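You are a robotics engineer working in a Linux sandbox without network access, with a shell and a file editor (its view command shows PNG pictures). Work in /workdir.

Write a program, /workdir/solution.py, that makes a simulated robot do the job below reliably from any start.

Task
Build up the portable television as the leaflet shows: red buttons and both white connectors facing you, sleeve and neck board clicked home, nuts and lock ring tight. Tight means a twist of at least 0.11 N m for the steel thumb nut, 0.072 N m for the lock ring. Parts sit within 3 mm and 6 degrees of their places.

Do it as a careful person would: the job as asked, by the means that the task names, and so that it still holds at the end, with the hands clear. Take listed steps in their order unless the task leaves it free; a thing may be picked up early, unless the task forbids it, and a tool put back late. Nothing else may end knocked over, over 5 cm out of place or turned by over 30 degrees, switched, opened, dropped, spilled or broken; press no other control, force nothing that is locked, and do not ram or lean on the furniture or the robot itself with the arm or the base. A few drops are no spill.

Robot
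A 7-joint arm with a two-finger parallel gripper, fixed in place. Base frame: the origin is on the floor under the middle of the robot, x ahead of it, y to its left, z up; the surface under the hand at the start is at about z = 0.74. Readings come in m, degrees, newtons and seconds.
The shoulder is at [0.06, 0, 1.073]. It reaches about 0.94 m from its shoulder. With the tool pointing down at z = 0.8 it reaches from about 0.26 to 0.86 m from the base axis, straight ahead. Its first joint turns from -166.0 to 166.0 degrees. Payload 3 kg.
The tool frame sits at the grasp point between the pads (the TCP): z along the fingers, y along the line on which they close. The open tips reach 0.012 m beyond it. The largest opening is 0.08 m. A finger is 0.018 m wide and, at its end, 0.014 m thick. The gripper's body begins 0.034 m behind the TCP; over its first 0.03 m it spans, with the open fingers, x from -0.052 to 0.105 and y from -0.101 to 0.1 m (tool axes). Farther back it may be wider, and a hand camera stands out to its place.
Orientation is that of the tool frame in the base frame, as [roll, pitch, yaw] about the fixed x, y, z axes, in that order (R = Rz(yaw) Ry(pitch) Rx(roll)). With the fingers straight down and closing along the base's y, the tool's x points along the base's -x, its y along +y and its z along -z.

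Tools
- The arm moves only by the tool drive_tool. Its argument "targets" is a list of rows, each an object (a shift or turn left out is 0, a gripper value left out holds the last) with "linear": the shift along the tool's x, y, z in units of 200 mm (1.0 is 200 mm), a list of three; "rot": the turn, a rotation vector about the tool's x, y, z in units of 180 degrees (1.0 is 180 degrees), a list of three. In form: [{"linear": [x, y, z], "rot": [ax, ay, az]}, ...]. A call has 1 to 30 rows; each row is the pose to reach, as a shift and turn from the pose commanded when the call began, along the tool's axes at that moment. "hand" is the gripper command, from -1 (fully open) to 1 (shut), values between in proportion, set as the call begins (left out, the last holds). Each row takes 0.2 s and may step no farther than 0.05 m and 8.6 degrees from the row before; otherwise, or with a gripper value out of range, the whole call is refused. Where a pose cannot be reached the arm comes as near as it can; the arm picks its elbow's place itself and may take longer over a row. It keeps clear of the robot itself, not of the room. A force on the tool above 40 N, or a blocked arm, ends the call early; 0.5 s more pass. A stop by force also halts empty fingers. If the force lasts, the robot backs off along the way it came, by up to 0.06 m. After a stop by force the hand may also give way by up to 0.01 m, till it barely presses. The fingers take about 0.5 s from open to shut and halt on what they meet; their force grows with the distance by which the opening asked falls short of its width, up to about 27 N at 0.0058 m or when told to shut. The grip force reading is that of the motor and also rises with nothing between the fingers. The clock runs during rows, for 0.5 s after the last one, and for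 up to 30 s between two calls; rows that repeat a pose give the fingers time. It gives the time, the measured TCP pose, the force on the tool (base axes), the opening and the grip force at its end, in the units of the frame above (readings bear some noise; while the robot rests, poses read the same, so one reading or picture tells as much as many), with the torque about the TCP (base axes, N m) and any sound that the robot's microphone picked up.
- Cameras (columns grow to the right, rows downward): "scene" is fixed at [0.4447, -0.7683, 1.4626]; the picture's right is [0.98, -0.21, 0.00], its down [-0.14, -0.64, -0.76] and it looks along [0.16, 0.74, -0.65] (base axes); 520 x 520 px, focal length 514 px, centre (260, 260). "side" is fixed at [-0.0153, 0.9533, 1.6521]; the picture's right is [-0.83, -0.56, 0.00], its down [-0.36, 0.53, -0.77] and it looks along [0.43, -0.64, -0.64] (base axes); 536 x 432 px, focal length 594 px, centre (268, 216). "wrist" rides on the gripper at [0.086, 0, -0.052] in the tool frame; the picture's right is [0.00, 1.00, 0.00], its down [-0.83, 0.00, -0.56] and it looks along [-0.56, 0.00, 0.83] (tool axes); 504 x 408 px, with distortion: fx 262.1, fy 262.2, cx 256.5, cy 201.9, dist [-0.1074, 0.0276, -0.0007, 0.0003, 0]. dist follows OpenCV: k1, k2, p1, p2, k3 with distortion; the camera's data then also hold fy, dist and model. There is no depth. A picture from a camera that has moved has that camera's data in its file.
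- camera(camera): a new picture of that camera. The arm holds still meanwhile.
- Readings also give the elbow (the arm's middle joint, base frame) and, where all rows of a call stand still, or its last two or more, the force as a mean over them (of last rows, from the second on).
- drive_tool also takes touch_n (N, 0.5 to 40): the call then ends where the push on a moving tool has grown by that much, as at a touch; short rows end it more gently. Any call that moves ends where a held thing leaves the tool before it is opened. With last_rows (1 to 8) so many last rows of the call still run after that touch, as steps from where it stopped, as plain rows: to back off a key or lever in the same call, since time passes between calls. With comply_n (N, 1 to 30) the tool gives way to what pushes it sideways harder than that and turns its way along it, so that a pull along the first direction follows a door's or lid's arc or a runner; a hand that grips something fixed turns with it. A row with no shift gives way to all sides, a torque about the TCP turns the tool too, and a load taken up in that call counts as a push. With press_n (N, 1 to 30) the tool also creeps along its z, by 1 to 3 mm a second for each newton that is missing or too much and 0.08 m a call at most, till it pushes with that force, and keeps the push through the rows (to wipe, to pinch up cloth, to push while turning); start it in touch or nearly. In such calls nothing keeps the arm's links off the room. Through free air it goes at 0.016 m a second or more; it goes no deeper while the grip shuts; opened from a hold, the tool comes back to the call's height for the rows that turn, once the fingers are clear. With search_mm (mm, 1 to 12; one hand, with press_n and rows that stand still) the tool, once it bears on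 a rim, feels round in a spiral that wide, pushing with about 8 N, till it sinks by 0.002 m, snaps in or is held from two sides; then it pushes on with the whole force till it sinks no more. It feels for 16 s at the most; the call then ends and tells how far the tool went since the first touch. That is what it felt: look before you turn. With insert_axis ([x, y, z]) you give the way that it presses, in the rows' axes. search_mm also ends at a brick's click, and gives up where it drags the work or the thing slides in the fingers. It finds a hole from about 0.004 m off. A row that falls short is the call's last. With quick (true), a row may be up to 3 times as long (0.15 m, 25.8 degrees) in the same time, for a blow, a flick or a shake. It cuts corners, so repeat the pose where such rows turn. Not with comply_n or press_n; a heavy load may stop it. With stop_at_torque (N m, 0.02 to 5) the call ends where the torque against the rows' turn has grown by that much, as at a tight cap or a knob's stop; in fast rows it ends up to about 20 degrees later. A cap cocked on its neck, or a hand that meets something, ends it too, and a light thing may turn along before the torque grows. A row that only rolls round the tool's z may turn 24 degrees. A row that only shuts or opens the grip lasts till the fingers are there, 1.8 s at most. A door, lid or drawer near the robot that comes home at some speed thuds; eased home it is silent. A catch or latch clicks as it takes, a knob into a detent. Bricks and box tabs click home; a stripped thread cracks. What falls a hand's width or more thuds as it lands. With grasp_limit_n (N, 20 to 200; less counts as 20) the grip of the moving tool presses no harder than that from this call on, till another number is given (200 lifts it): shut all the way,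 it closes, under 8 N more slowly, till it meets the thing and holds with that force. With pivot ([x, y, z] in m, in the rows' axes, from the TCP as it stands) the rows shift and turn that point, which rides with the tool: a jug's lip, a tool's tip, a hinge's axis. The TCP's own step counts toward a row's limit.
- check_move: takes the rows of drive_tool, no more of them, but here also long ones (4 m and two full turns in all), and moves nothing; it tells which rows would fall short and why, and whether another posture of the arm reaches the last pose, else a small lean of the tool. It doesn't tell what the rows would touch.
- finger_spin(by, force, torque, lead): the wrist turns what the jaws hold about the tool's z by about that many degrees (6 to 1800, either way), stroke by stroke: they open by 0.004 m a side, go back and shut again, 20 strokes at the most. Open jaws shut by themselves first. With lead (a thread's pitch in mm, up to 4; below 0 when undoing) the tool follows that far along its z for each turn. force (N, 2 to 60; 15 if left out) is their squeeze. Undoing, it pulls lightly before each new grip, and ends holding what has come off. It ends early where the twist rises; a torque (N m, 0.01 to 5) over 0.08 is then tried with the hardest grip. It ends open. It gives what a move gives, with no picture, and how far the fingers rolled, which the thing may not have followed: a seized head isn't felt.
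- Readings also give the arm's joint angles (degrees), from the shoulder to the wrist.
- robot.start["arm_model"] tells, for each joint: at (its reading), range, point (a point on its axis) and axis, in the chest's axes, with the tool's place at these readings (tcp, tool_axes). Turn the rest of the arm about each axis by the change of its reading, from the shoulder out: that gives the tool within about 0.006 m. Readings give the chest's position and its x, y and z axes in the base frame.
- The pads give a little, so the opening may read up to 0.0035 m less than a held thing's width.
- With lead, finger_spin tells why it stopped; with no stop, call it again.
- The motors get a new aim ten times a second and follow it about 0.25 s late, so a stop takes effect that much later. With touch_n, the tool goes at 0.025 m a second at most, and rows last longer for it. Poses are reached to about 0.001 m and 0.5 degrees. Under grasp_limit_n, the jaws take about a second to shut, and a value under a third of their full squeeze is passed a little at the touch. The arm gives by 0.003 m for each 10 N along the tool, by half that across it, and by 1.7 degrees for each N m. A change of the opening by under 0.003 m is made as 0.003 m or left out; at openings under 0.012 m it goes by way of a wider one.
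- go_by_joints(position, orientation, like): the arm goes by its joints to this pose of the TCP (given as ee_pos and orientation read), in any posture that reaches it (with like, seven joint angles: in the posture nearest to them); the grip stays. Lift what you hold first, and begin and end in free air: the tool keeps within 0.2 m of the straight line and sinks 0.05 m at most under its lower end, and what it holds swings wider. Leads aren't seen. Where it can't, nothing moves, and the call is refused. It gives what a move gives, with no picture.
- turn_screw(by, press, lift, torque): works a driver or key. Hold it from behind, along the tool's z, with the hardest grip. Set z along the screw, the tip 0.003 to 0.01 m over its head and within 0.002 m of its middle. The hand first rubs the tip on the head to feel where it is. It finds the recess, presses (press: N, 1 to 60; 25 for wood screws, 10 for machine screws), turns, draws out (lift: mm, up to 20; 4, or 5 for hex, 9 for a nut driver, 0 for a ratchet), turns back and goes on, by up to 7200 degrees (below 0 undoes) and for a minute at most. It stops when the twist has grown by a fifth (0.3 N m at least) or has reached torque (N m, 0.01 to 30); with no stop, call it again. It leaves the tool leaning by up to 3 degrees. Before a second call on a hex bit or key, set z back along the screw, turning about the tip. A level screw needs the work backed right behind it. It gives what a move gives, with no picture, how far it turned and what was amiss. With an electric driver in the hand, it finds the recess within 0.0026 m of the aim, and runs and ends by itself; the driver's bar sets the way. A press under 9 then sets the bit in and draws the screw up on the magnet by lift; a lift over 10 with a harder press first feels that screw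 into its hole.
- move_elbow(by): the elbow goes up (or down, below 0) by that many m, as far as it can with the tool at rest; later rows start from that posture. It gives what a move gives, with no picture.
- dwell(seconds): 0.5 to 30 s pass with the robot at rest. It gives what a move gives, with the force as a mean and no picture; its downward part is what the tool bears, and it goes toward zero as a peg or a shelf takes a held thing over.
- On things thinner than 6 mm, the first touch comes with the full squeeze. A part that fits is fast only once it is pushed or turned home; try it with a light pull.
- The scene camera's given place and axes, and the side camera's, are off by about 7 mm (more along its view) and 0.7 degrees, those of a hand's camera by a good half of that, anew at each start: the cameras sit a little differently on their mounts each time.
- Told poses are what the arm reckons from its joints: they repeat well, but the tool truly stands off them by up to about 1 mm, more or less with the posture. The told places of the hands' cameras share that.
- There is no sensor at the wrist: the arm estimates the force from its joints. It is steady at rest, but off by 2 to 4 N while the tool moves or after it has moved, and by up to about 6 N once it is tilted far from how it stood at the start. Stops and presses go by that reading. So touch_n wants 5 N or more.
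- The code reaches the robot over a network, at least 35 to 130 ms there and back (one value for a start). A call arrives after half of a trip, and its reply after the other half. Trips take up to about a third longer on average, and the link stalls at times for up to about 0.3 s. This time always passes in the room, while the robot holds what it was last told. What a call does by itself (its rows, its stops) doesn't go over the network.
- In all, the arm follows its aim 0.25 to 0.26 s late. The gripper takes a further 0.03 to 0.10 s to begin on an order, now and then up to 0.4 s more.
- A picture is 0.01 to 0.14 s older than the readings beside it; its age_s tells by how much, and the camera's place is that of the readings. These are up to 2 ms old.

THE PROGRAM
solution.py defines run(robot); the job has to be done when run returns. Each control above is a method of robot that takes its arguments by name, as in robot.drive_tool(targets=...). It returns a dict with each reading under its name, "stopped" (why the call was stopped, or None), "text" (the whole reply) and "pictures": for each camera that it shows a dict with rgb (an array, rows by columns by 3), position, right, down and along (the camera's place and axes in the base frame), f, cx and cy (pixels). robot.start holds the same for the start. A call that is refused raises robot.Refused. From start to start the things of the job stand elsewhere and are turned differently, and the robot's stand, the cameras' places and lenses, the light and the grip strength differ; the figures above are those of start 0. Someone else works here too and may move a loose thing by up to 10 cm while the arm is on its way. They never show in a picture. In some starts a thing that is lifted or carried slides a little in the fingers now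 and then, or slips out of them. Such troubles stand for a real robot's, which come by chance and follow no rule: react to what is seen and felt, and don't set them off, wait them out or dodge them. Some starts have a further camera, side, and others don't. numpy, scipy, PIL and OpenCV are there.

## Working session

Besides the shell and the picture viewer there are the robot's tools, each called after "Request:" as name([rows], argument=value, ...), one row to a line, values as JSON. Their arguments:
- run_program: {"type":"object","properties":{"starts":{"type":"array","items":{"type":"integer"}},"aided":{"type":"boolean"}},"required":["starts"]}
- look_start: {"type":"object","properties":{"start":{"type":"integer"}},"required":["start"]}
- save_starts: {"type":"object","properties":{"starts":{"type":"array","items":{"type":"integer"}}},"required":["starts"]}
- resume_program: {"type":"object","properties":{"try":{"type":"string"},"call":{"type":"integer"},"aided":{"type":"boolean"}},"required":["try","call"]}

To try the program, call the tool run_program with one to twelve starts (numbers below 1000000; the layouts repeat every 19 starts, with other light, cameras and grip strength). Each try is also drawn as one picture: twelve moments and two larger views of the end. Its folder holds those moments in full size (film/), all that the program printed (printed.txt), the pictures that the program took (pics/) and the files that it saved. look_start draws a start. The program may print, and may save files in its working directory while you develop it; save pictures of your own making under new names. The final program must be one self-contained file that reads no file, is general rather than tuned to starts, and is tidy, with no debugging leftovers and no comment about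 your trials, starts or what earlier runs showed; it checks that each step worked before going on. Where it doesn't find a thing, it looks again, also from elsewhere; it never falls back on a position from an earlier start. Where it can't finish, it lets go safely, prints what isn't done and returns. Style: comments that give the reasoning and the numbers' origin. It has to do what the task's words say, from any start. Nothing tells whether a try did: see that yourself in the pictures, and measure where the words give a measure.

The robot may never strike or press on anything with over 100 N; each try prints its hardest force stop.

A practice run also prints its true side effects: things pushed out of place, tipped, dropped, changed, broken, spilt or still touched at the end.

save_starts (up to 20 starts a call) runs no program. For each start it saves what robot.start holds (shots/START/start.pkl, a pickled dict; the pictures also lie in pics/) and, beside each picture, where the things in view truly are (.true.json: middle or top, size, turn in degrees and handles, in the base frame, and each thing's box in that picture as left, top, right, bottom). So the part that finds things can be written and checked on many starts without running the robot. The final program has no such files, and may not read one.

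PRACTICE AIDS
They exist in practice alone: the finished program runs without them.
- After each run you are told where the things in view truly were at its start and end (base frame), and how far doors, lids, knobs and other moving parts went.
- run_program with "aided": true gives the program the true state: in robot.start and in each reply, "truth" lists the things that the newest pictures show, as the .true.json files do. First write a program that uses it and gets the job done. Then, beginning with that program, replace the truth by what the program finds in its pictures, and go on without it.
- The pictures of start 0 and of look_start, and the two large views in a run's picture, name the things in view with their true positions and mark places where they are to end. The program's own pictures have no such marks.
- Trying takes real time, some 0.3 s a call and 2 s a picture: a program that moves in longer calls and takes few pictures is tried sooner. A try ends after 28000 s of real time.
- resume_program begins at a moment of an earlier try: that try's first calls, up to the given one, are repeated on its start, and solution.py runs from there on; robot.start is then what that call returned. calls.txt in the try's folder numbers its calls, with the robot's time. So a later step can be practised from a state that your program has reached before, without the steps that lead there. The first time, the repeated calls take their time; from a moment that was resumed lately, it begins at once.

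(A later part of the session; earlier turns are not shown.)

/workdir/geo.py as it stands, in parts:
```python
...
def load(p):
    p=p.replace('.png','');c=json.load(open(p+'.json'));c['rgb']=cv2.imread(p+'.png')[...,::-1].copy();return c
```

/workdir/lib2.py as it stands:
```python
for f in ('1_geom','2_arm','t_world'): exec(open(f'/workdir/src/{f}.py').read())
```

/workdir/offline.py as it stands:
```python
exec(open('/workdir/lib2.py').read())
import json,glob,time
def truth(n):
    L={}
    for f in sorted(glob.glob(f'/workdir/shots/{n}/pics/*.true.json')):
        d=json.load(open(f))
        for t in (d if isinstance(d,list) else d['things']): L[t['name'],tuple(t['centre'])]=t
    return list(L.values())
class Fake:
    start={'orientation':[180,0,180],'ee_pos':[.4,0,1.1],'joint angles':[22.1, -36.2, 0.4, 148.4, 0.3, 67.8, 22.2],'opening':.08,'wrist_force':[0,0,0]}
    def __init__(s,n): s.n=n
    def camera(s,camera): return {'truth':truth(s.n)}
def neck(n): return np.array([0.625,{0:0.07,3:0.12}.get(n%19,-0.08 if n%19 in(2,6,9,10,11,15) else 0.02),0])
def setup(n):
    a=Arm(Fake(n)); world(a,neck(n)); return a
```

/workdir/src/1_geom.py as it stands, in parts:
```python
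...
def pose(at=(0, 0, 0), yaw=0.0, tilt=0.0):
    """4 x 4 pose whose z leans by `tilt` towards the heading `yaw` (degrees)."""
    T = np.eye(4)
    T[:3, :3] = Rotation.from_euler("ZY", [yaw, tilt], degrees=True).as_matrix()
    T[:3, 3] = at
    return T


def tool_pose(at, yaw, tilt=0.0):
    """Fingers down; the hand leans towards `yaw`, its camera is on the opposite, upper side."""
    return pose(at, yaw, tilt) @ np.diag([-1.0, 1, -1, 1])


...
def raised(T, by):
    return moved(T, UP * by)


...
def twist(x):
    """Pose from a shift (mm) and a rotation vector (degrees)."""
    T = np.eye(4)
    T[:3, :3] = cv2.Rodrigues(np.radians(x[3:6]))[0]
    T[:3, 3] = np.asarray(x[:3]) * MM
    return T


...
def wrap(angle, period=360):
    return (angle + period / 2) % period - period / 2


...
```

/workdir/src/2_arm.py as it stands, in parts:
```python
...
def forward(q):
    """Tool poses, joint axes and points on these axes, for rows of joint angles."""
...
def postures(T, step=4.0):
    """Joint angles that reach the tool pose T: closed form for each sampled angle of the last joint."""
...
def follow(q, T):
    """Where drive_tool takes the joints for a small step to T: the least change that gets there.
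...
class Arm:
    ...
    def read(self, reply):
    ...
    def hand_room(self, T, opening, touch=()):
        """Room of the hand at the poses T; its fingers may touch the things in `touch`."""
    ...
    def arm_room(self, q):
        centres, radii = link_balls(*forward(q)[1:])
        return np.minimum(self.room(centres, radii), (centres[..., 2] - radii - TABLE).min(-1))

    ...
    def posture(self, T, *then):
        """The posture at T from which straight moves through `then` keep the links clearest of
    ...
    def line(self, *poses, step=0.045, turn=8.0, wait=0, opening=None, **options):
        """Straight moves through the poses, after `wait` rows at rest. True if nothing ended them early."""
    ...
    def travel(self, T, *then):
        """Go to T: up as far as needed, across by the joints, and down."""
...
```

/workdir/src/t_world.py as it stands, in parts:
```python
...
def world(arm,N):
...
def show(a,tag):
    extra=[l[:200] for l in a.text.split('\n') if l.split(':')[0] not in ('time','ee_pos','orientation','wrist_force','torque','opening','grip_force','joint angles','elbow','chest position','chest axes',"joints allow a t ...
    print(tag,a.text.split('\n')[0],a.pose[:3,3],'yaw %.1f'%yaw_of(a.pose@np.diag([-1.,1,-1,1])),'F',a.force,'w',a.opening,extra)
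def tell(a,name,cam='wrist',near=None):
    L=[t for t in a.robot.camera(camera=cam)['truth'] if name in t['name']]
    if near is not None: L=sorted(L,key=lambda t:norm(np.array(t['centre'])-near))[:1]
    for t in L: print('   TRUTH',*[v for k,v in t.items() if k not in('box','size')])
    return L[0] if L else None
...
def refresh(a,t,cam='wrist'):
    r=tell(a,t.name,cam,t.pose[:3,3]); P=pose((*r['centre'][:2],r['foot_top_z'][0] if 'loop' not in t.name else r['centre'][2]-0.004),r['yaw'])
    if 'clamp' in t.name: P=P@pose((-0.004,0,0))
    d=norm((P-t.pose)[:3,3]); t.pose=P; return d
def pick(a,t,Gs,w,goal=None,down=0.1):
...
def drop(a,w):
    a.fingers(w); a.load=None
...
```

View /workdir/start0/pics/000_scene.png

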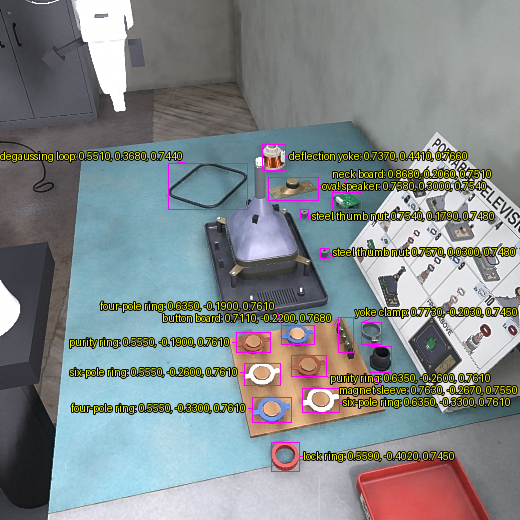

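```bash
cd /workdir && cat solution.py; ls runs tmp; cat ba.py geo.py meas.py; ls shots/11 shots/11/pics; cat shots/11/pics/000_wrist.true.json | head -50
```

```text
exec(open('/workdir/lib2.py').read())
def run(robot):
    a=Arm(robot); world(a,N)
    L=get(a,'loop'); ok=False
    for side,flip in ((0,90),):
        F=L.pose@pose(yaw=side)   # held side at +x of F; ends at +y of the set
        def at(t,r,lean,d): return F@pose(((-90+r*np.cos(np.radians(t)))*MM,0,(4+r*np.sin(np.radians(t)))*MM),0,-lean)@tool_pose((0,0,(12-d)*MM),flip)
        arc=[at(*x) for x in ((0,180,0,3.5),(20,180,20,3.5),(40,180,40,3.5),(60,180,60,3.5),(80,180,80,3.5),(81,177.5,80,3.5),(84,177.5,62,4.5),(87,177.5,45,5.5),(89,177.5,20,8),(90,177.5,0,10))]
        q=a.posture(raised(arc[0],0.04),*arc); print(side,flip,q,a.hand_room(np.array(arc),0.008,[L]))
        if q is not None: break
    a.fingers(0.025); a.travel(raised(arc[0],0.04),*arc); a.line(arc[0]); a.fingers(0); show(a,'got')
    a.line(*arc[1:4]); show(a,'60'); tell(a,'loop','scene')
    for T in arc[4:]:
        a.line(T); show(a,'st'); tell(a,'loop','scene')
    a.robot.camera(camera='wrist')
    a.line(raised(a.aim,0.07)); show(a,'up'); tell(a,'loop','scene'); a.robot.camera(camera='wrist')
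    a.load,a.grasp=L,twist([0,0,92,0,90,0])@twist([0,0,0,90,0,0])@twist([0,0,-4,0,0,0]); print(apply(a.grasp,L.skin).min(0),apply(a.grasp,L.skin).max(0))
    P=[(-105,0.994,0),(0,0.994,10),(38,0.994,25),(42,0.95,35),(46,0.905,42),(68,0.873,42),(82,0.84,42),(87,0.818,42)]
    Ts=[pose(N+[0,y*MM,z])@twist([0,0,0,-r,0,0])@tool_pose((0,0,0.002),0) for y,z,r in P]
    a.travel(*Ts); show(a,'there'); tell(a,'loop','scene')
    for T in Ts[1:]:
        a.line(T,step=0.02); show(a,'lay'); tell(a,'loop','scene')
    drop(a,0.02); a.line(a.aim@pose((0,0,-0.05))); show(a,'rel'); refresh(a,L,'scene'); a.robot.camera(camera='wrist')
    a.travel(tool_pose(N+[-0.1,0,0.95],0)); a.robot.camera(camera='wrist')
runs:
002_start4
003_start0
004_start11
006_start23
007_start11
008_start11
009_start11
010_start11
011_start11
012_start11
013_start11
014_start11
015_start11
016_start11
017_start11
018_start11
019_start11
020_start11
021_start11

tmp:
a.png
b.png
l.png
leaf_003_wrist.png
leaf_006_wrist.png
leaf_008_wrist.png
leaf_010_wrist.png
leaf_012_wrist.png
leaf_014_wrist.png
leaf_017_wrist.png
leaf_019_wrist.png
leaf_021_wrist.png
m1.png
m2.png
m3.png
from geo import *
import glob,sys,itertools,time
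from scipy.spatial.transform import Rotation as Rot
from scipy.optimize import least_squares
np.set_printoptions(precision=3,suppress=True,linewidth=150)
def und(c,uv):
    K=np.array([[c['f'],0,c['cx']],[0,c['fy'],c['cy']],[0,0,1.]])
    n=cv2.undistortPointsIter(np.asarray(uv,float).reshape(-1,1,2),K,np.array(c['dist'],float),None,None,(3,30,1e-9))[:,0]
    return np.c_[n,np.ones(len(n))]
def axes(c):
    R=np.array([c['right'],c['down'],c['along']]).T; U,_,V=np.linalg.svd(R); return U@V
def fmask():
    m=np.full((408,504),255,np.uint8)
    cv2.fillPoly(m,[np.array([[85,255],[175,255],[175,385],[120,408],[0,408],[0,335]]),np.array([[325,255],[430,255],[504,335],[504,408],[380,408],[325,385]])],0)
    m[385:]=0
    return m
def feats(c):
    g=cv2.cvtColor(c['rgb'],cv2.COLOR_RGB2GRAY)
    s=cv2.SIFT_create(1500,contrastThreshold=0.015,enable_precise_upscale=True)
    k,d=s.detectAndCompute(g,fmask())
    d=np.sqrt(d/d.sum(1,keepdims=True))
    return und(c,[p.pt for p in k]),d,np.array([p.size for p in k])
def matches(cs):
    F=[feats(c) for c in cs]; out=[]
    for i,j in itertools.combinations(range(len(cs)),2):
        S=F[i][1]@F[j][1].T; b=S.argmax(1); d=np.sqrt(np.maximum(0,2-2*np.sort(S,1)[:,-2:]))
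        ok=(d[:,1]<0.8*d[:,0])&(S.argmax(0)[b]==np.arange(len(b)))
        for a in np.nonzero(ok)[0]: out.append((i,j,*F[i][0][a],*F[j][0][b[a]],F[i][2][a]+F[j][2][b[a]]))
    return np.array(out)
def resid(x,M,Rs,Ps,extra=None):
    dR=Rot.from_rotvec(np.radians(x[3:6])).as_matrix()
    R=Rs@dR; P=Ps+Rs@(x[:3]/1000)
    if extra is not None: P=P+extra/1000
    i,j=M[:,0].astype(int),M[:,1].astype(int)
    a=np.einsum('nij,nj->ni',R[i],M[:,2:5]); b=np.einsum('nij,nj->ni',R[j],M[:,5:8])
    n=np.cross(a,b); nn=np.linalg.norm(n,axis=1); w=P[j]-P[i]
    ta=np.einsum('ni,ni->n',np.cross(w,b),n)/nn**2; tb=np.einsum('ni,ni->n',np.cross(w,a),n)/nn**2
    gap=np.einsum('ni,ni->n',w,n)/nn
    X=(P[i]+a*ta[:,None]+P[j]+b*tb[:,None])/2
    return gap/np.hypot(ta,tb)*262,X,ta,tb,nn
def calib(cs,verbose=True):
    Rs=np.array([axes(c) for c in cs]); Ps=np.array([c['position'] for c in cs])
    M=matches(cs); x=np.zeros(6)
    for gate,fs in ((15,3),(4,1),(1.5,0.4),(1.2,0.3)):
        r,X,ta,tb,nn=resid(x,M,Rs,Ps)
        ok=(abs(r)<gate)&(ta>0.05)&(tb>0.05)&(X[:,2]>0.72)&(X[:,2]<1.05)&(nn>0.1)&(M[:,8]<12)
        s=least_squares(lambda x:resid(x,M[ok],Rs,Ps)[0],x,loss='cauchy',f_scale=fs); x=s.x
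        r=resid(x,M[ok],Rs,Ps)[0]
    if verbose: print(ok.sum(),'x',x,'med',np.median(abs(r)).round(3),'sd',np.sqrt(np.diag(np.linalg.inv(s.jac.T@s.jac)))*0.4)
    return x,M[ok],Rs,Ps
def fix(c,x):
    c=dict(c);R=axes(c);c['position']=np.array(c['position'])+R@(np.array(x[:3])/1000);R=R@Rot.from_rotvec(np.radians(x[3:6])).as_matrix()
    c['right'],c['down'],c['along']=R.T;return c
if __name__=='__main__':
    fs=sorted(glob.glob(sys.argv[1]+'/pics/*wrist.png'));cs=[load(f) for f in fs]
    calib(cs[:9]);calib(cs[9:]); x,M,Rs,Ps=calib(cs)
    r,X,*_=resid(x,M,Rs,Ps)
    h,e=np.histogram(X[:,2],np.arange(0.73,0.77,0.001));print(list(zip(e.round(3).tolist(),h.tolist())))
    n=len(cs)
    s=least_squares(lambda y:np.r_[resid(y[:6],M,Rs,Ps,y[6:].reshape(n,3))[0],y[6:]*0.6],np.r_[x,np.zeros(3*n)],loss='cauchy',f_scale=0.4)
    print(s.x[:6],np.median(abs(s.fun[:len(M)])));print(np.c_[Ps,s.x[6:].reshape(n,3)])
import numpy as np, cv2, json, pickle
def ray(c,u,v):
    if 'dist' in c:
        K=np.array([[c['f'],0,c['cx']],[0,c['fy'],c['cy']],[0,0,1.]])
        x,y=cv2.undistortPointsIter(np.array([[[u,v]]],float),K,np.array(c['dist'],float),None,None,(3,50,1e-9))[0,0]
    else: x,y=(u-c['cx'])/c['f'],(v-c['cy'])/c['f']
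    d=x*np.array(c['right'])+y*np.array(c['down'])+np.array(c['along'])
    return d/np.linalg.norm(d)
def onz(c,u,v,z):
    d=ray(c,u,v); p=np.array(c['position']); return p+d*(z-p[2])/d[2]
def tri(obs):
    A=np.zeros((3,3));b=np.zeros(3)
    for c,u,v in obs:
        d=ray(c,u,v);M=np.eye(3)-np.outer(d,d);A+=M;b+=M@np.array(c['position'])
    return np.linalg.solve(A,b)
def proj(c,P):
    P=np.asarray(P,float)-np.array(c['position'])
    z=P@np.array(c['along']);x=P@np.array(c['right'])/z;y=P@np.array(c['down'])/z
    if 'dist' in c:
        k1,k2,p1,p2,k3=c['dist'];r2=x*x+y*y;g=1+k1*r2+k2*r2*r2+k3*r2**3
        x,y=x*g+2*p1*x*y+p2*(r2+2*x*x),y*g+p1*(r2+2*y*y)+2*p2*x*y
    return np.stack([c['cx']+c['f']*x,c['cy']+c.get('fy',c['f'])*y],-1)
def load(p):
    p=p.replace('.png','');c=json.load(open(p+'.json'));c['rgb']=cv2.imread(p+'.png')[...,::-1].copy();return c
from ba import *
X11=[2.45,-2.2,2.1,0.156,0.19,-0.2]
def L(run,n,x=X11): return fix(load(f'runs/{run}/pics/{n:03d}_wrist'),x)
def plane(c,o,eu,ev,w,h,s,grid=0.005,gain=1.0,lab=('',''),txt=''):
    """picture resampled on the plane o+u*eu+v*ev, u right, v up; ticks in mm"""
    u,v=np.meshgrid(np.arange(-w/2,w/2,s),np.arange(h/2,-h/2,-s))
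    P=np.array(o)+u[...,None]*np.array(eu)+v[...,None]*np.array(ev)
    q=proj(c,P).astype(np.float32)
    im=cv2.remap(c['rgb'][...,::-1],q[...,0],q[...,1],cv2.INTER_CUBIC)
    im=(255*(im/255.)**(1/gain)).astype(np.uint8)
    ov=im.copy()
    for k in range(-100,101):
        a=int(round((k*grid+w/2)/s)); b=int(round((h/2-k*grid)/s)); col=(0,255,255) if k%2==0 else (0,160,160)
        if k==0: col=(0,0,255)
        cv2.line(ov,(a,0),(a,im.shape[0]),col,1); cv2.line(ov,(0,b),(im.shape[1],b),col,1)
    im=cv2.addWeighted(im,0.75,ov,0.25,0)
    for k in range(-100,101,2):
        a=int(round((k*grid+w/2)/s)); b=int(round((h/2-k*grid)/s))
        cv2.putText(im,f'{k*grid*1000:.0f}',(a+1,10),0,0.33,(255,255,255),1); cv2.putText(im,f'{k*grid*1000:.0f}',(0,b-1),0,0.33,(255,255,255),1)
    cv2.putText(im,txt,(25,26),0,0.45,(0,255,255),1)
    return im
def top(c,o,w,h,s,**k): return plane(c,o,[1,0,0],[0,1,0],w,h,s,**k)
shots/11:
pics
start.pkl

shots/11/pics:
000_scene.json
000_scene.png
000_scene.true.json
000_side.json
000_side.png
000_side.true.json
000_wrist.json
000_wrist.png
000_wrist.true.json
{"time_s": 0.0, "things": [{"name": "oval speaker", "centre": [0.723, 0.158, 0.754], "size": [0.05, 0.118, 0.028], "yaw": -171.0, "tilt": 0, "foot_top_z": [0.74, 0.768], "box": [330, 210, 403, 244]}, {"name": "button board", "centre": [0.711, -0.37, 0.768], "size": [0.06, 0.009, 0.04], "yaw": -90.0, "tilt": 1, "foot_top_z": [0.748, 0.788], "box": [21, 222, 65, 239]}, {"name": "degaussing loop", "centre": [0.54, 0.203, 0.744], "size": [0.19, 0.156, 0.011], "yaw": 99.0, "tilt": 0, "foot_top_z": [0.738, 0.75], "box": [357, 41, 518, 177]}, {"name": "deflection yoke", "centre": [0.711, 0.295, 0.766], "size": [0.072, 0.072, 0.052], "yaw": 142.0, "tilt": 0, "foot_top_z": [0.74, 0.792], "box":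 [423, 202, 474, 247]}, {"name": "yoke clamp", "centre": [0.772, -0.141, 0.745], "size": [0.044, 0.036, 0.01], "yaw": 47.0, "tilt": 0, "foot_top_z": [0.74, 0.75], "box": [177, 238, 189, 257]}, {"name": "purity ring", "centre": [0.635, -0.41, 0.761], "size": [0.042, 0.06, 0.003], "yaw": -90.0, "tilt": 0, "foot_top_z": [0.76, 0.763], "box": [-5, 168, 17, 203]}, {"name": "purity ring", "centre": [0.555, -0.34, 0.761], "size": [0.042, 0.06, 0.003], "yaw": -90.0, "tilt": 0, "foot_top_z": [0.76, 0.763], "box": [1, 110, 37, 155]}, {"name": "four-pole ring", "centre": [0.555, -0.48, 0.761], "size": [0.042, 0.06, 0.003], "yaw": -90.0, "tilt": 0, "foot_top_z": [0.76, 0.763]}, {"name": "four-pole ring", "centre": [0.635, -0.34, 0.761], "size": [0.042, 0.06, 0.003], "yaw": -90.0, "tilt": 0, "foot_top_z": [0.76, 0.763], "box": [30, 167, 59, 203]}, {"name": "six-pole ring", "centre": [0.555, -0.41, 0.761], "size": [0.042, 0.06, 0.003], "yaw": -90.0, "tilt": 0, "foot_top_z": [0.76, 0.763]}, {"name": "six-pole ring", "centre": [0.635, -0.48, 0.761], "size": [0.042, 0.06, 0.003], "yaw": -90.0, "tilt": 0, "foot_top_z": [0.76, 0.763]}, {"name": "steel thumb nut", "centre": [0.637, -0.297, 0.748], "size": [0.018, 0.017, 0.016], "yaw": 34.0, "tilt": 0, "foot_top_z": [0.74, 0.756], "box": [67, 176, 84, 191]}, {"name": "steel thumb nut", "centre": [0.77, -0.213, 0.748], "size": [0.018, 0.017, 0.016], "yaw": -143.0, "tilt": 0, "foot_top_z": [0.74, 0.756], "box": [143, 242, 155, 255]}, {"name": "magnet sleeve", "centre": [0.626, -0.538, 0.755], "size": [0.038, 0.038, 0.03], "yaw": 9.0, "tilt": 0, "foot_top_z": [0.74, 0.769]}, {"name": "lock ring", "centre": [0.763, -0.395, 0.745], "size": [0.04, 0.04, 0.011], "yaw": -57.0, "tilt": 0, "foot_top_z": [0.74, 0.751], "box": [41, 235, 66, 253]}, {"name":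 "neck board", "centre": [0.79, -0.002, 0.751], "size": [0.052, 0.052, 0.023], "yaw": -43.0, "tilt": 0, "foot_top_z": [0.74, 0.763], "box": [249, 244, 291, 274]}]}
```

```bash
cd /workdir && python3 -c "
import cv2,glob
for f in sorted(glob.glob('tmp/*.png')): print(f,cv2.imread(f).shape)"; cat rect.py montage.py; ls runs/002_start4/pics runs/003_start0/pics | head -60
```

```text
tmp/a.png (300, 1302, 3)
tmp/b.png (460, 1500, 3)
tmp/l.png (1050, 1470, 3)
tmp/leaf_003_wrist.png (1216, 1590, 3)
tmp/leaf_006_wrist.png (1216, 1590, 3)
tmp/leaf_008_wrist.png (1216, 1590, 3)
tmp/leaf_010_wrist.png (1216, 1590, 3)
tmp/leaf_012_wrist.png (1216, 1590, 3)
tmp/leaf_014_wrist.png (1216, 1590, 3)
tmp/leaf_017_wrist.png (1216, 1590, 3)
tmp/leaf_019_wrist.png (1216, 1590, 3)
tmp/leaf_021_wrist.png (1216, 1590, 3)
tmp/m1.png (2448, 2016, 3)
tmp/m2.png (2448, 2016, 3)
tmp/m3.png (2448, 2016, 3)
from geo import *
import glob,sys
o=np.array([0.9646,0.047,1.0207]); ex=np.array([0,-1.,0]); ey=np.array([0.821,0,0.74])-np.array([0.9646,0,1.0207]); H=np.linalg.norm(ey); ey/=H
s=0.00028
u,v=np.meshgrid(np.arange(-0.01,0.435,s),np.arange(-0.01,H+0.015,s))
P=o+u[...,None]*ex+v[...,None]*ey
for f in sorted(glob.glob('runs/003_start0/pics/*wrist.png'))[1:]:
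    c=load(f); q=proj(c,P).astype(np.float32)
    im=cv2.remap(c['rgb'][...,::-1],q[...,0],q[...,1],cv2.INTER_CUBIC)
    cv2.imwrite('tmp/leaf_'+f[-13:],im)
import sys, cv2, numpy as np
def montage(paths, cols, out, size=None, labels=None):
    ims=[cv2.imread(p) if isinstance(p,str) else p for p in paths]
    if size is None: size=(max(i.shape[1] for i in ims), max(i.shape[0] for i in ims))
    rows=(len(ims)+cols-1)//cols
    M=np.zeros((rows*size[1],cols*size[0],3),np.uint8)
    for k,i in enumerate(ims):
        s=min(size[0]/i.shape[1],size[1]/i.shape[0])
        i=cv2.resize(i,None,fx=s,fy=s,interpolation=cv2.INTER_CUBIC if s>1 else cv2.INTER_AREA)[:size[1],:size[0]].copy()
        if labels: cv2.putText(i,str(labels[k]),(4,16),0,0.5,(0,255,255),1)
        M[k//cols*size[1]:k//cols*size[1]+i.shape[0],k%cols*size[0]:k%cols*size[0]+i.shape[1]]=i
    cv2.imwrite(out,M)
if __name__=='__main__':
    montage(sys.argv[3:],int(sys.argv[2]),sys.argv[1],labels=[p[-30:] for p in sys.argv[3:]])
runs/002_start4/pics:
000_scene.json
000_scene.png
000_side.json
000_side.png
000_wrist.json
000_wrist.png

runs/003_start0/pics:
000_scene.json
000_scene.png
000_side.json
000_side.png
000_wrist.json
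000_wrist.png
003_wrist.json
003_wrist.png
006_wrist.json
006_wrist.png
008_wrist.json
008_wrist.png
010_wrist.json
010_wrist.png
012_wrist.json
012_wrist.png
014_wrist.json
014_wrist.png
017_wrist.json
017_wrist.png
019_wrist.json
019_wrist.png
021_wrist.json
021_wrist.png
```

View /workdir/tmp/l.png

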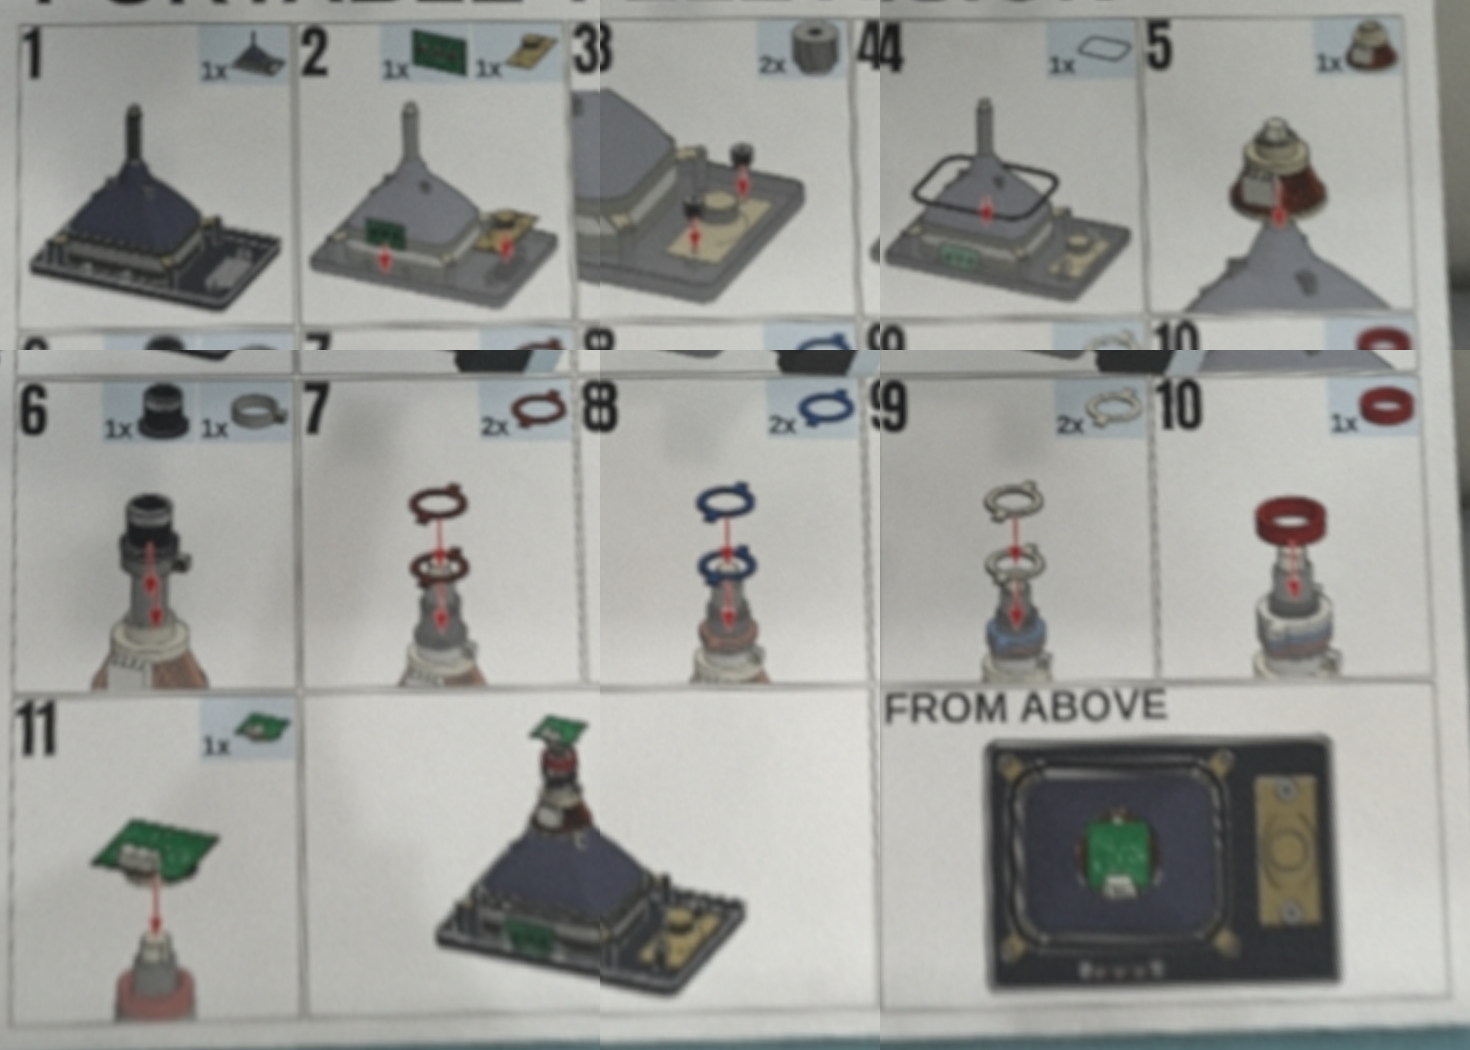

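```bash
cd /workdir && cat > solution.py <<'E'
exec(open('/workdir/lib2.py').read())
def run(robot):
    a=Arm(robot); world(a,N)
    Y=get(a,'deflection')
    g=pick(a,Y,V(58),0.045,[pose(N+[0,0,0.884],-90)]); T=g@inv(a.grasp); a.travel(raised(T,0.1),T); tell(a,'deflection')
    a.line(raised(T,0.06)); a.line(T,touch_n=6); show(a,'yoke down'); tell(a,'deflection'); drop(a,0.045); a.line(raised(a.aim,0.05)); show(a,'rel'); refresh(a,Y)
    C=get(a,'clamp')
    g=pick(a,C,V(17.5,(0,180,15,-15,165,195)),0.05,[pose(N+[0,0,0.9245],-90)]); tell(a,'clamp'); T=g@inv(a.grasp); a.travel(raised(T,0.07),T); tell(a,'clamp')
    a.line(T); show(a,'clamp down'); tell(a,'clamp'); drop(a,0.05); a.line(raised(a.aim,0.05)); show(a,'rel'); refresh(a,C)
    Sl=get(a,'sleeve')
    g=pick(a,Sl,V(36),0.045,[pose(N+[0,0,0.906],-90)]); T=g@inv(a.grasp); a.travel(raised(T,0.08),T); tell(a,'sleeve')
    a.line(raised(T,-0.002),touch_n=6); show(a,'sleeve down'); tell(a,'sleeve')
E
python3 - <<'E'
exec(open('/workdir/offline.py').read())
a=setup(11)
print([t.name for t in a.things])
for z in (0.938,0.94,0.942,0.944): print(z,a.hand_room(tool_pose(N+[0,0,z],0)[None],0.045))
E
```

```text
['set', 'pegs', 'leaflet', 'oval speaker', 'button board', 'degaussing loop', 'deflection yoke', 'yoke clamp', 'purity ring', 'purity ring', 'four-pole ring', 'four-pole ring', 'six-pole ring', 'six-pole ring', 'steel thumb nut', 'steel thumb nut', 'magnet sleeve', 'lock ring', 'neck board']
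0.938 [0.0008]
0.94 [0.0027]
0.942 [0.0046]
0.944 [0.0065]
```

Request:
run_program(starts=[11], aided=true)

```text
start 11: the program crashed; ended at 20 s after 16 calls; force stops 0; side effects: none; picture: runs/022_start11/film.png
truly, at the start (base frame, m): oval speaker middle [0.723, 0.158, 0.754], turned -171.0 degrees; button board middle [0.711, -0.37, 0.768], turned -90.0 degrees; degaussing loop middle [0.54, 0.203, 0.744], turned 99.0 degrees; deflection yoke middle [0.711, 0.295, 0.766], turned 142.0 degrees; yoke clamp middle [0.772, -0.141, 0.745], turned 47.0 degrees; purity ring middle [0.635, -0.41, 0.761], turned -90.0 degrees; purity ring middle [0.555, -0.34, 0.761], turned -90.0 degrees; four-pole ring middle [0.555, -0.48, 0.761], turned -90.0 degrees; four-pole ring middle [0.635, -0.34, 0.761], turned -90.0 degrees; six-pole ring middle [0.555, -0.41, 0.761], turned -90.0 degrees; six-pole ring middle [0.635, -0.48, 0.761], turned -90.0 degrees; steel thumb nut middle [0.637, -0.297, 0.748], turned 34.0 degrees; steel thumb nut middle [0.77, -0.213, 0.748], turned -143.0 degrees; magnet sleeve middle [0.626, -0.538, 0.755], turned 9.0 degrees; lock ring middle [0.763, -0.395, 0.745], turned -57.0 degrees; neck board middle [0.79, -0.002, 0.751], turned -43.0 degrees
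truly, at the end (base frame, m): oval speaker middle [0.723, 0.158, 0.754], turned -171.0 degrees; button board middle [0.711, -0.37, 0.768], turned -90.0 degrees; degaussing loop middle [0.54, 0.203, 0.744], turned 99.0 degrees; deflection yoke middle [0.625, -0.08, 0.888], turned -91.0 degrees; yoke clamp middle [0.772, -0.141, 0.745], turned 47.0 degrees; purity ring middle [0.635, -0.41, 0.761], turned -90.0 degrees; purity ring middle [0.555, -0.34, 0.761], turned -90.0 degrees; four-pole ring middle [0.555, -0.48, 0.761], turned -90.0 degrees; four-pole ring middle [0.635, -0.34, 0.761], turned -90.0 degrees; six-pole ring middle [0.555, -0.41, 0.761], turned -90.0 degrees; six-pole ring middle [0.635, -0.48, 0.761], turned -90.0 degrees; steel thumb nut middle [0.637, -0.297, 0.748], turned 34.0 degrees; steel thumb nut middle [0.77, -0.213, 0.748], turned -143.0 degrees; magnet sleeve middle [0.626, -0.538, 0.755], turned 9.0 degrees; lock ring middle [0.763, -0.395, 0.745], turned -57.0 degrees; neck board middle [0.79, -0.002, 0.751], turned -43.0 degrees
   TRUTH deflection yoke [0.711, 0.295, 0.766] 142.0 0 [0.74, 0.792]
got deflection yoke time: 6.6 [0.7107 0.2953 0.798 ] yaw 142.0 F [-1.8 -1.5 -1.9] w 0.0304 []
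   TRUTH deflection yoke [0.625, -0.08, 1.01] -91.0 0 [0.984, 1.036]
yoke down time: 17.9 [ 0.6252 -0.0805  0.9421] yaw -90.2 F [-0.2 -0.6 -1.6] w 0.0304 []
   TRUTH deflection yoke [0.625, -0.081, 0.91] -91.0 0 [0.884, 0.936]
rel time: 19.9 [ 0.6249 -0.0807  0.9915] yaw -90.2 F [-1.5  3.1 -1.9] w 0.0445 []
   TRUTH deflection yoke [0.625, -0.08, 0.888] -91.0 0 [0.862, 0.914]
Traceback (most recent call last):
  File "solution.py", line 8, in run
    g=pick(a,C,V(17.5,(0,180,15,-15,165,195)),0.05,[pose(N+[0,0,0.9245],-90)]); tell(a,'clamp'); T=g@inv(a.grasp); a.travel(raised(T,0.07),T); tell(a,'clamp')
  File "<string>", line 42, in pick
<run_path>.Trouble: no grasp yoke clamp
```

```bash
cd /workdir && cut -c1-120 runs/022_start11/calls.txt; cat > solution.py <<'E'
exec(open('/workdir/lib2.py').read())
def run(robot):
    a=Arm(robot); world(a,N)
    C=get(a,'clamp')
    g=pick(a,C,V(17.5,(0,180,15,-15,165,195,-30,-45,135,150)),0.05,[pose(N+[0,0,0.9225],-90)]); tell(a,'clamp'); T=g@inv(a.grasp); a.travel(raised(T,0.07),T); tell(a,'clamp')
    a.line(T); show(a,'clamp down'); tell(a,'clamp'); drop(a,0.05); a.line(raised(a.aim,0.05)); show(a,'rel'); refresh(a,C)
    Sl=get(a,'sleeve')
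    g=pick(a,Sl,V(30),0.045,[pose(N+[0,0,0.914],-90)]); T=g@inv(a.grasp); a.travel(raised(T,0.08),T); tell(a,'sleeve')
    a.line(raised(T,0.03)); a.line(raised(T,-0.002),touch_n=6); show(a,'sleeve down'); tell(a,'sleeve')
    for k in range(4):
        a.line(raised(a.aim,-0.002)); show(a,'push'); tell(a,'sleeve')
        if a.force[2]>25: break
E
```

```text
1 0.1 s camera
2 1.1 s drive_tool
3 4.6 s go_by_joints
4 4.7 s camera
5 5.6 s drive_tool
6 6.6 s drive_tool
7 7.5 s drive_tool
8 13.1 s go_by_joints
9 14.0 s drive_tool
10 14.1 s camera
11 14.9 s drive_tool
12 17.9 s drive_tool
13 18.0 s camera
14 19.0 s drive_tool
15 19.9 s drive_tool
16 20.0 s camera
```

Request:
resume_program(try="022_start11", call=16, aided=true)

```text
start 11: the program crashed; ended at 20 s after 1 calls; force stops 0; side effects: none; picture: runs/023_start11/film.png
truly, at the start (base frame, m): oval speaker middle [0.723, 0.158, 0.754], turned -171.0 degrees; button board middle [0.711, -0.37, 0.768], turned -90.0 degrees; degaussing loop middle [0.54, 0.203, 0.744], turned 99.0 degrees; deflection yoke middle [0.711, 0.295, 0.766], turned 142.0 degrees; yoke clamp middle [0.772, -0.141, 0.745], turned 47.0 degrees; purity ring middle [0.635, -0.41, 0.761], turned -90.0 degrees; purity ring middle [0.555, -0.34, 0.761], turned -90.0 degrees; four-pole ring middle [0.555, -0.48, 0.761], turned -90.0 degrees; four-pole ring middle [0.635, -0.34, 0.761], turned -90.0 degrees; six-pole ring middle [0.555, -0.41, 0.761], turned -90.0 degrees; six-pole ring middle [0.635, -0.48, 0.761], turned -90.0 degrees; steel thumb nut middle [0.637, -0.297, 0.748], turned 34.0 degrees; steel thumb nut middle [0.77, -0.213, 0.748], turned -143.0 degrees; magnet sleeve middle [0.626,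 -0.538, 0.755], turned 9.0 degrees; lock ring middle [0.763, -0.395, 0.745], turned -57.0 degrees; neck board middle [0.79, -0.002, 0.751], turned -43.0 degrees
truly, at the end (base frame, m): oval speaker middle [0.723, 0.158, 0.754], turned -171.0 degrees; button board middle [0.711, -0.37, 0.768], turned -90.0 degrees; degaussing loop middle [0.54, 0.203, 0.744], turned 99.0 degrees; deflection yoke middle [0.625, -0.08, 0.888], turned -91.0 degrees; yoke clamp middle [0.772, -0.141, 0.745], turned 47.0 degrees; purity ring middle [0.635, -0.41, 0.761], turned -90.0 degrees; purity ring middle [0.555, -0.34, 0.761], turned -90.0 degrees; four-pole ring middle [0.555, -0.48, 0.761], turned -90.0 degrees; four-pole ring middle [0.635, -0.34, 0.761], turned -90.0 degrees; six-pole ring middle [0.555, -0.41, 0.761], turned -90.0 degrees; six-pole ring middle [0.635, -0.48, 0.761], turned -90.0 degrees; steel thumb nut middle [0.637, -0.297, 0.748], turned 34.0 degrees; steel thumb nut middle [0.77, -0.213, 0.748], turned -143.0 degrees; magnet sleeve middle [0.626, -0.538, 0.755], turned 9.0 degrees; lock ring middle [0.763, -0.395, 0.745], turned -57.0 degrees; neck board middle [0.79, -0.002, 0.751], turned -43.0 degrees
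Traceback (most recent call last):
  File "solution.py", line 5, in run
    g=pick(a,C,V(17.5,(0,180,15,-15,165,195,-30,-45,135,150)),0.05,[pose(N+[0,0,0.9225],-90)]); tell(a,'clamp'); T=g@inv(a.grasp); a.travel(raised(T,0.07),T); tell(a,'clamp')
  File "<string>", line 42, in pick
<run_path>.Trouble: no grasp yoke clamp
```

```bash
cd /workdir && python3 - <<'E'
exec(open('/workdir/offline.py').read())
a=setup(11); C=get(a,'clamp'); get(a,'deflection').pose=pose(N+[0,0,0.862],-90)
for y in range(0,360,15):
    G=V(17.5,[y])[0]; T=C.pose@G; g=pose(N+[0,0,0.9225],-90)@G
    print(y,a.hand_room(np.array([T]),0.05,[C]),a.posture(raised(T,.04),T) is not None,a.hand_room(g[None],.05,a.things),a.posture(raised(g,.1),g) is not None)
E
```

```text
0 [-0.0038] False [0.0027] True
15 [-0.0142] False [0.0027] True
30 [-0.0156] False [0.0027] True
45 [-0.0159] False [0.0027] True
60 [-0.0134] False [0.0027] True
75 [-0.0119] False [0.0027] True
90 [-0.0024] False [0.0027] True
105 [-0.0153] False [0.0027] True
120 [-0.023] False [0.0027] True
135 [-0.0251] False [0.0027] True
150 [-0.0215] False [0.0027] True
165 [-0.0122] False [0.0027] True
180 [-0.0038] False [0.0027] True
195 [-0.0142] False [0.0027] True
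210 [-0.0156] False [0.0027] True
225 [-0.0159] False [0.0027] True
240 [-0.0134] False [0.0027] True
255 [-0.0119] False [0.0027] True
270 [-0.0024] False [0.0027] True
285 [-0.0124] False [0.0027] True
300 [-0.0165] False [0.0027] True
315 [-0.0071] False [0.0027] True
330 [0.008] False [0.0027] True
345 [0.0079] False [0.0027] True
```

```bash
cd /workdir && python3 - <<'E'
exec(open('/workdir/offline.py').read())
a=setup(11); C=get(a,'clamp'); get(a,'deflection').pose=pose(N+[0,0,0.862],-90)
for y in range(0,360,15):
    row=[]
    for t in (-30,-20,-10,0,10,20,30):
        T=C.pose@V(17.5,[y],t)[0]; q=postures(T)
        h=a.hand_room(np.array([T]),0.05,[C])[0]; g=a.arm_room(q) if len(q) else np.array([-.099])
        row.append('%4d/%4d'%(h*1000,g.max()*1000))
    print('%4d'%wrap(y+47),*row)
T=C.pose@V(17.5,[330])[0]; q=postures(T); g=a.arm_room(q); print(np.c_[q,g*1000][np.argsort(-g)[:6]].round(0))
E
```

```text
  47  -16/   3  -10/  -5   -8/  -3   -3/   7   -9/  26  -15/  42  -18/  21
  62  -19/  28  -14/  12  -14/   3  -14/   7  -13/  22  -16/  36  -22/  42
  77  -15/  50  -15/  30  -15/  13  -15/   7  -15/  14  -18/  23  -22/  29
  92  -18/  50  -16/  45  -14/  22  -15/   7  -14/   5  -14/   6  -17/  10
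 107  -22/  50  -18/  48  -14/  29  -13/   7  -15/   1  -14/  -5  -19/  -6
 122  -21/ -99  -15/  44  -15/  35  -11/   7   -7/  -6   -5/ -15  -11/ -15
 137  -16/ -99  -27/  38  -17/  39   -2/   7    9/ -14    4/ -23    0/ -23
 152  -13/ -99  -12/  31  -26/  42  -15/   7    2/ -19    3/ -30   -5/ -23
 167  -10/ -99  -15/  25  -18/  42  -23/   7   -4/ -26    3/ -34   -6/ -15
-178  -12/ -99  -17/  24  -15/  36  -25/   1   -6/ -27    4/ -34   -4/ -10
-163   -9/ -99  -14/  26  -19/  31  -21/  -5   -3/ -18    3/ -26   -6/ -11
-148  -11/ -99  -10/   7  -16/  32  -12/   7    2/ -11   -3/ -19   -9/ -14
-133  -18/  21  -15/  42   -9/  26   -3/   7   -8/  -3  -10/  -5  -16/   3
-118  -22/  42  -16/  36  -13/  22  -14/   7  -14/   3  -14/  12  -19/  28
-103  -22/  29  -18/  23  -15/  14  -15/   7  -15/  13  -15/  30  -15/  50
 -88  -17/  10  -14/   6  -14/   5  -15/   7  -14/  22  -16/  45  -18/  50
 -73  -19/  -6  -14/  -5  -15/   1  -13/   7  -14/  29  -18/  48  -22/  50
 -58  -11/ -15   -8/ -15   -7/  -6  -11/   7  -15/  35  -15/  44  -21/ -99
 -43  -31/ -23  -29/ -23  -15/ -14   -2/   7   -3/  39   -9/  38  -16/ -99
 -28  -46/ -23  -29/ -30  -26/ -19  -12/   7    4/  42    4/  31   -9/ -99
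 -13  -46/ -15  -29/ -32  -33/ -17  -16/   7    4/  42    4/  25   -8/ -99
   2  -42/ -10  -29/ -34  -25/ -22   -7/   7   12/  41    6/  24   -6/ -99
  17  -12/ -11  -13/ -26   -7/ -18    7/   7   16/  37    4/  26   -7/ -99
  32   -9/ -14   -3/ -19    2/ -11    7/   7    4/  32   -2/  33  -11/ -99
[[  27.   77.  -59.   75.   68.   65.  -56.    8.]
 [-153.  -77.  121.   75.   68.   65.  -56.    8.]
 [  21.   69.  -45.   76.   53.   57.  -52.    5.]
 [-159.  -69.  135.   76.   53.   57.  -52.    5.]
 [  15.   64.  -36.   77.   42.   52.  -48.    3.]
 [  -1.   57.  -13.   79.   15.   45.  -36.    1.]]
```

```bash
cd /workdir && cat > solution.py <<'E'
exec(open('/workdir/lib2.py').read())
def run(robot):
    a=Arm(robot); world(a,N)
    C=get(a,'clamp')
    g=pick(a,C,V(17.5,(330,),10),0.05,[pose(N+[0,0,0.9225],-90)]); tell(a,'clamp'); T=g@inv(a.grasp); a.travel(raised(T,0.07),T); tell(a,'clamp')
    a.line(T); show(a,'clamp down'); tell(a,'clamp'); drop(a,0.05); a.line(raised(a.aim,0.05)); show(a,'rel'); refresh(a,C)
    Sl=get(a,'sleeve')
    g=pick(a,Sl,V(30),0.045,[pose(N+[0,0,0.914],-90)]); T=g@inv(a.grasp); a.travel(raised(T,0.08),T); tell(a,'sleeve')
    a.line(raised(T,0.03)); a.line(raised(T,-0.002),touch_n=6); show(a,'sleeve down'); tell(a,'sleeve')
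    for k in range(4):
        a.line(raised(a.aim,-0.002)); show(a,'push'); tell(a,'sleeve')
        if a.force[2]>25: break
E
cat > offline.py <<'E'
exec(open('/workdir/lib2.py').read())
import json,glob,time,sys
def truth(n):
    L={}
    for f in sorted(glob.glob(f'/workdir/shots/{n}/pics/*.true.json')):
        d=json.load(open(f))
        for t in (d if isinstance(d,list) else d['things']): L[t['name'],tuple(t['centre'])]=t
    return list(L.values())
class Fake:
    """kinematic stand-in"""
    Refused=KeyError
    def __init__(s,n):
        s.n=n; s.q=np.array([[22.1, -36.2, 0.4, 148.4, 0.3, 67.8, 22.2]]); s.T=forward(s.q)[0][0]; s.w=0.08; s.t=0; s.start=s.reply()
    def reply(s): return {'orientation':Rotation.from_matrix(s.T[:3,:3]).as_euler('xyz',degrees=True),'ee_pos':s.T[:3,3].copy(),'joint angles':s.q[0],'opening':s.w,'wrist_force':[0,0,0],'text':'time: %.1f'%s.t,'time':s.t}
    def camera(s,camera): return {'truth':truth(s.n)}
    def drive_tool(s,targets,hand=None,**k):
        T0=s.T
        for r in targets:
            s.T=T0@twist(np.r_[np.array(r['linear'])*200,np.array(r['rot'])*180]); s.q,ok=follow(s.q,s.T); s.t+=0.2
            if not ok[0]: print('!! not reached',s.T[:3,3],s.q)
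        if hand is not None: s.w=(1-hand)*0.04
        s.t+=0.6; return s.reply()
    def go_by_joints(s,position,orientation,like):
        s.t+=0.6+np.abs(s.q-like).max()/60; s.q=np.array([like]); s.T=forward(s.q)[0][0]; return s.reply()
def neck(n): return np.array([0.625,{0:0.07,3:0.12}.get(n%19,-0.08 if n%19 in(2,6,9,10,11,15) else 0.02),0])
def setup(n):
    a=Arm(Fake(n)); world(a,neck(n)); return a
if __name__=='__main__' and len(sys.argv)>1:
    exec(open('/workdir/solution.py').read()); run(Fake(int(sys.argv[1])))
E
python3 offline.py 11 | tail -5
```

```text
Traceback (most recent call last):
  File "/workdir/offline.py", line 29, in <module>
    exec(open('/workdir/solution.py').read()); run(Fake(int(sys.argv[1])))
                                               ~~~^^^^^^^^^^^^^^^^^^^^^^^^
  File "<string>", line 5, in run
  File "<string>", line 42, in pick
Trouble: no grasp yoke clamp
```

```bash
cd /workdir && sed -i 's/0.9225/0.924/' solution.py && python3 offline.py 11 | tail -5
```

```text
Traceback (most recent call last):
  File "/workdir/offline.py", line 29, in <module>
    exec(open('/workdir/solution.py').read()); run(Fake(int(sys.argv[1])))
                                               ~~~^^^^^^^^^^^^^^^^^^^^^^^^
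  File "<string>", line 5, in run
  File "<string>", line 42, in pick
Trouble: no grasp yoke clamp
```

```bash
cd /workdir && python3 - <<'E'
exec(open('/workdir/offline.py').read())
a=setup(11); C=get(a,'clamp')
for t in (0,10):
  G=V(17.5,[330],t)[0]; T=C.pose@G; g=pose(N+[0,0,0.924],-90)@G
  print(a.hand_room(np.array([T,raised(T,0.02),raised(T,0.05)]),0.05,[C]),a.posture(raised(T,.04),T),a.hand_room(g[None],.05,a.things),a.posture(raised(g,.1),g))
  q=postures(raised(T,.04)); print(len(q),a.arm_room(q).max())
  q=postures(raised(g,.1)); print(len(q),a.arm_room(q).max())
E
```

```text
[0.008  0.0267 0.0365] None [0.0041] [[ -8.0591   5.5008  -0.     116.129    0.      58.3701 111.9409]]
22 0.018051069877827015
27 0.05
[0.0163 0.0254 0.039 ] None [0.0046] [[-13.0703   3.9526   2.7014 119.1662  11.4261  54.0451 103.1252]]
19 0.04805654565586861
27 0.05
```

```bash
cd /workdir && python3 - <<'E'
exec(open('/workdir/offline.py').read())
a=setup(11); C=get(a,'clamp')
G=V(17.5,[330],10)[0]; T=C.pose@G
q=postures(raised(T,.04)); q2,ok=follow(q,T)
print(np.c_[q,a.arm_room(q)*1e3,q2,a.arm_room(q2)*1e3,ok].round(0))
q=postures(T);print(np.c_[q,a.arm_room(q)*1e3].round(0))
E
```

```text
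[[  26.   83.  -71.   65.   67.   82.  -51.   48.   34.   80.  -64.   84.   84.   59.  -65.  -18.    0.]
 [  21.   73.  -55.   66.   50.   74.  -47.   46.   25.   68.  -47.   85.   66.   46.  -62.  -22.    0.]
 [  16.   67.  -43.   67.   38.   69.  -43.   44.   17.   61.  -35.   86.   52.   39.  -58.  -26.    0.]
 [  11.   63.  -33.   68.   27.   66.  -39.   43.   10.   57.  -25.   87.   40.   34.  -52.  -29.    0.]
 [   5.   60.  -24.   69.   18.   64.  -35.   43.    2.   54.  -16.   88.   28.   31.  -46.  -30.    0.]
 [  -1.   58.  -14.   69.    9.   63.  -31.   43.   -5.   53.   -8.   89.   16.   29.  -39.  -27.    0.]
 [  -7.   57.   -5.   69.    0.   63.  -27.   42.  -11.   53.   -0.   90.    5.   28.  -32.  -34.    0.]
 [ -13.   57.    4.   69.   -9.   63.  -23.   39.  -18.   53.    7.   89.   -7.   28.  -25.  -38.    0.]
 [ -19.   58.   13.   69.  -18.   64.  -19.   37.  -25.   54.   15.   89.  -19.   29.  -18.  -39.    0.]
 [ -26.   60.   23.   68.  -27.   66.  -15.   35.  -32.   56.   23.   88.  -31.   32.  -12.  -53.    0.]
 [ -32.   63.   34.   67.  -38.   69.  -11.   29.  -40.   60.   33.   87.  -44.   36.   -5.  -61.    0.]
 [ -38.   68.   46.   66.  -50.   74.   -7.   24.  -48.   66.   45.   85.  -59.   42.    1.  -54.    0.]
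 [ -45.   78.   63.   65.  -67.   82.   -3.   16.  -57.   78.   61.   84.  -78.   54.    6.  -45.    0.]
 [-154.  -83.  109.   65.   67.   82.  -51.   48. -146.  -80.  116.   84.   84.   59.  -65.  -18.    0.]
 [-159.  -73.  125.   66.   50.   74.  -47.   46. -155.  -68.  133.   85.   66.   46.  -62.  -22.    0.]
 [ 154.  -60. -157.   68.  -27.   66.  -15.   35.  148.  -56. -157.   88.  -31.   32.  -12.  -53.    0.]
 [ 148.  -63. -146.   67.  -38.   69.  -11.   29.  140.  -60. -147.   87.  -44.   36.   -5.  -61.    0.]
 [ 142.  -68. -134.   66.  -50.   74.   -7.   24.  132.  -66. -135.   85.  -59.   42.    1.  -54.    0.]
 [ 135.  -78. -117.   65.  -67.   82.   -3.   16.  123.  -78. -119.   84.  -78.   54.    6.  -45.    0.]]
[[  26.   88.  -72.   63.   72.   81.  -51.   38.]
 [  20.   77.  -54.   64.   52.   72.  -47.   35.]
 [  15.   71.  -42.   65.   39.   67.  -43.   33.]
 [  10.   67.  -32.   66.   28.   64.  -39.   32.]
 [   4.   64.  -22.   67.   18.   62.  -35.   31.]
 [  -1.   63.  -14.   67.    9.   61.  -31.   32.]
 [  -7.   62.   -5.   67.    0.   60.  -27.   31.]
 [ -13.   62.    4.   67.   -9.   61.  -23.   22.]
 [ -19.   63.   13.   67.  -18.   62.  -19.   13.]
 [ -25.   64.   22.   66.  -28.   64.  -15.    4.]
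 [ -31.   68.   33.   65.  -39.   67.  -11.   -4.]
 [ -37.   73.   46.   64.  -52.   72.   -7.  -12.]
 [ -44.   83.   65.   63.  -72.   81.   -3.  -21.]
 [-154.  -88.  108.   63.   72.   81.  -51.   38.]
 [-160.  -77.  126.   64.   52.   72.  -47.   35.]
 [ 155.  -64. -158.   66.  -28.   64.  -15.    4.]
 [ 149.  -68. -147.   65.  -39.   67.  -11.   -4.]
 [ 143.  -73. -134.   64.  -52.   72.   -7.  -12.]
 [ 136.  -83. -115.   63.  -72.   81.   -3.  -21.]]
```

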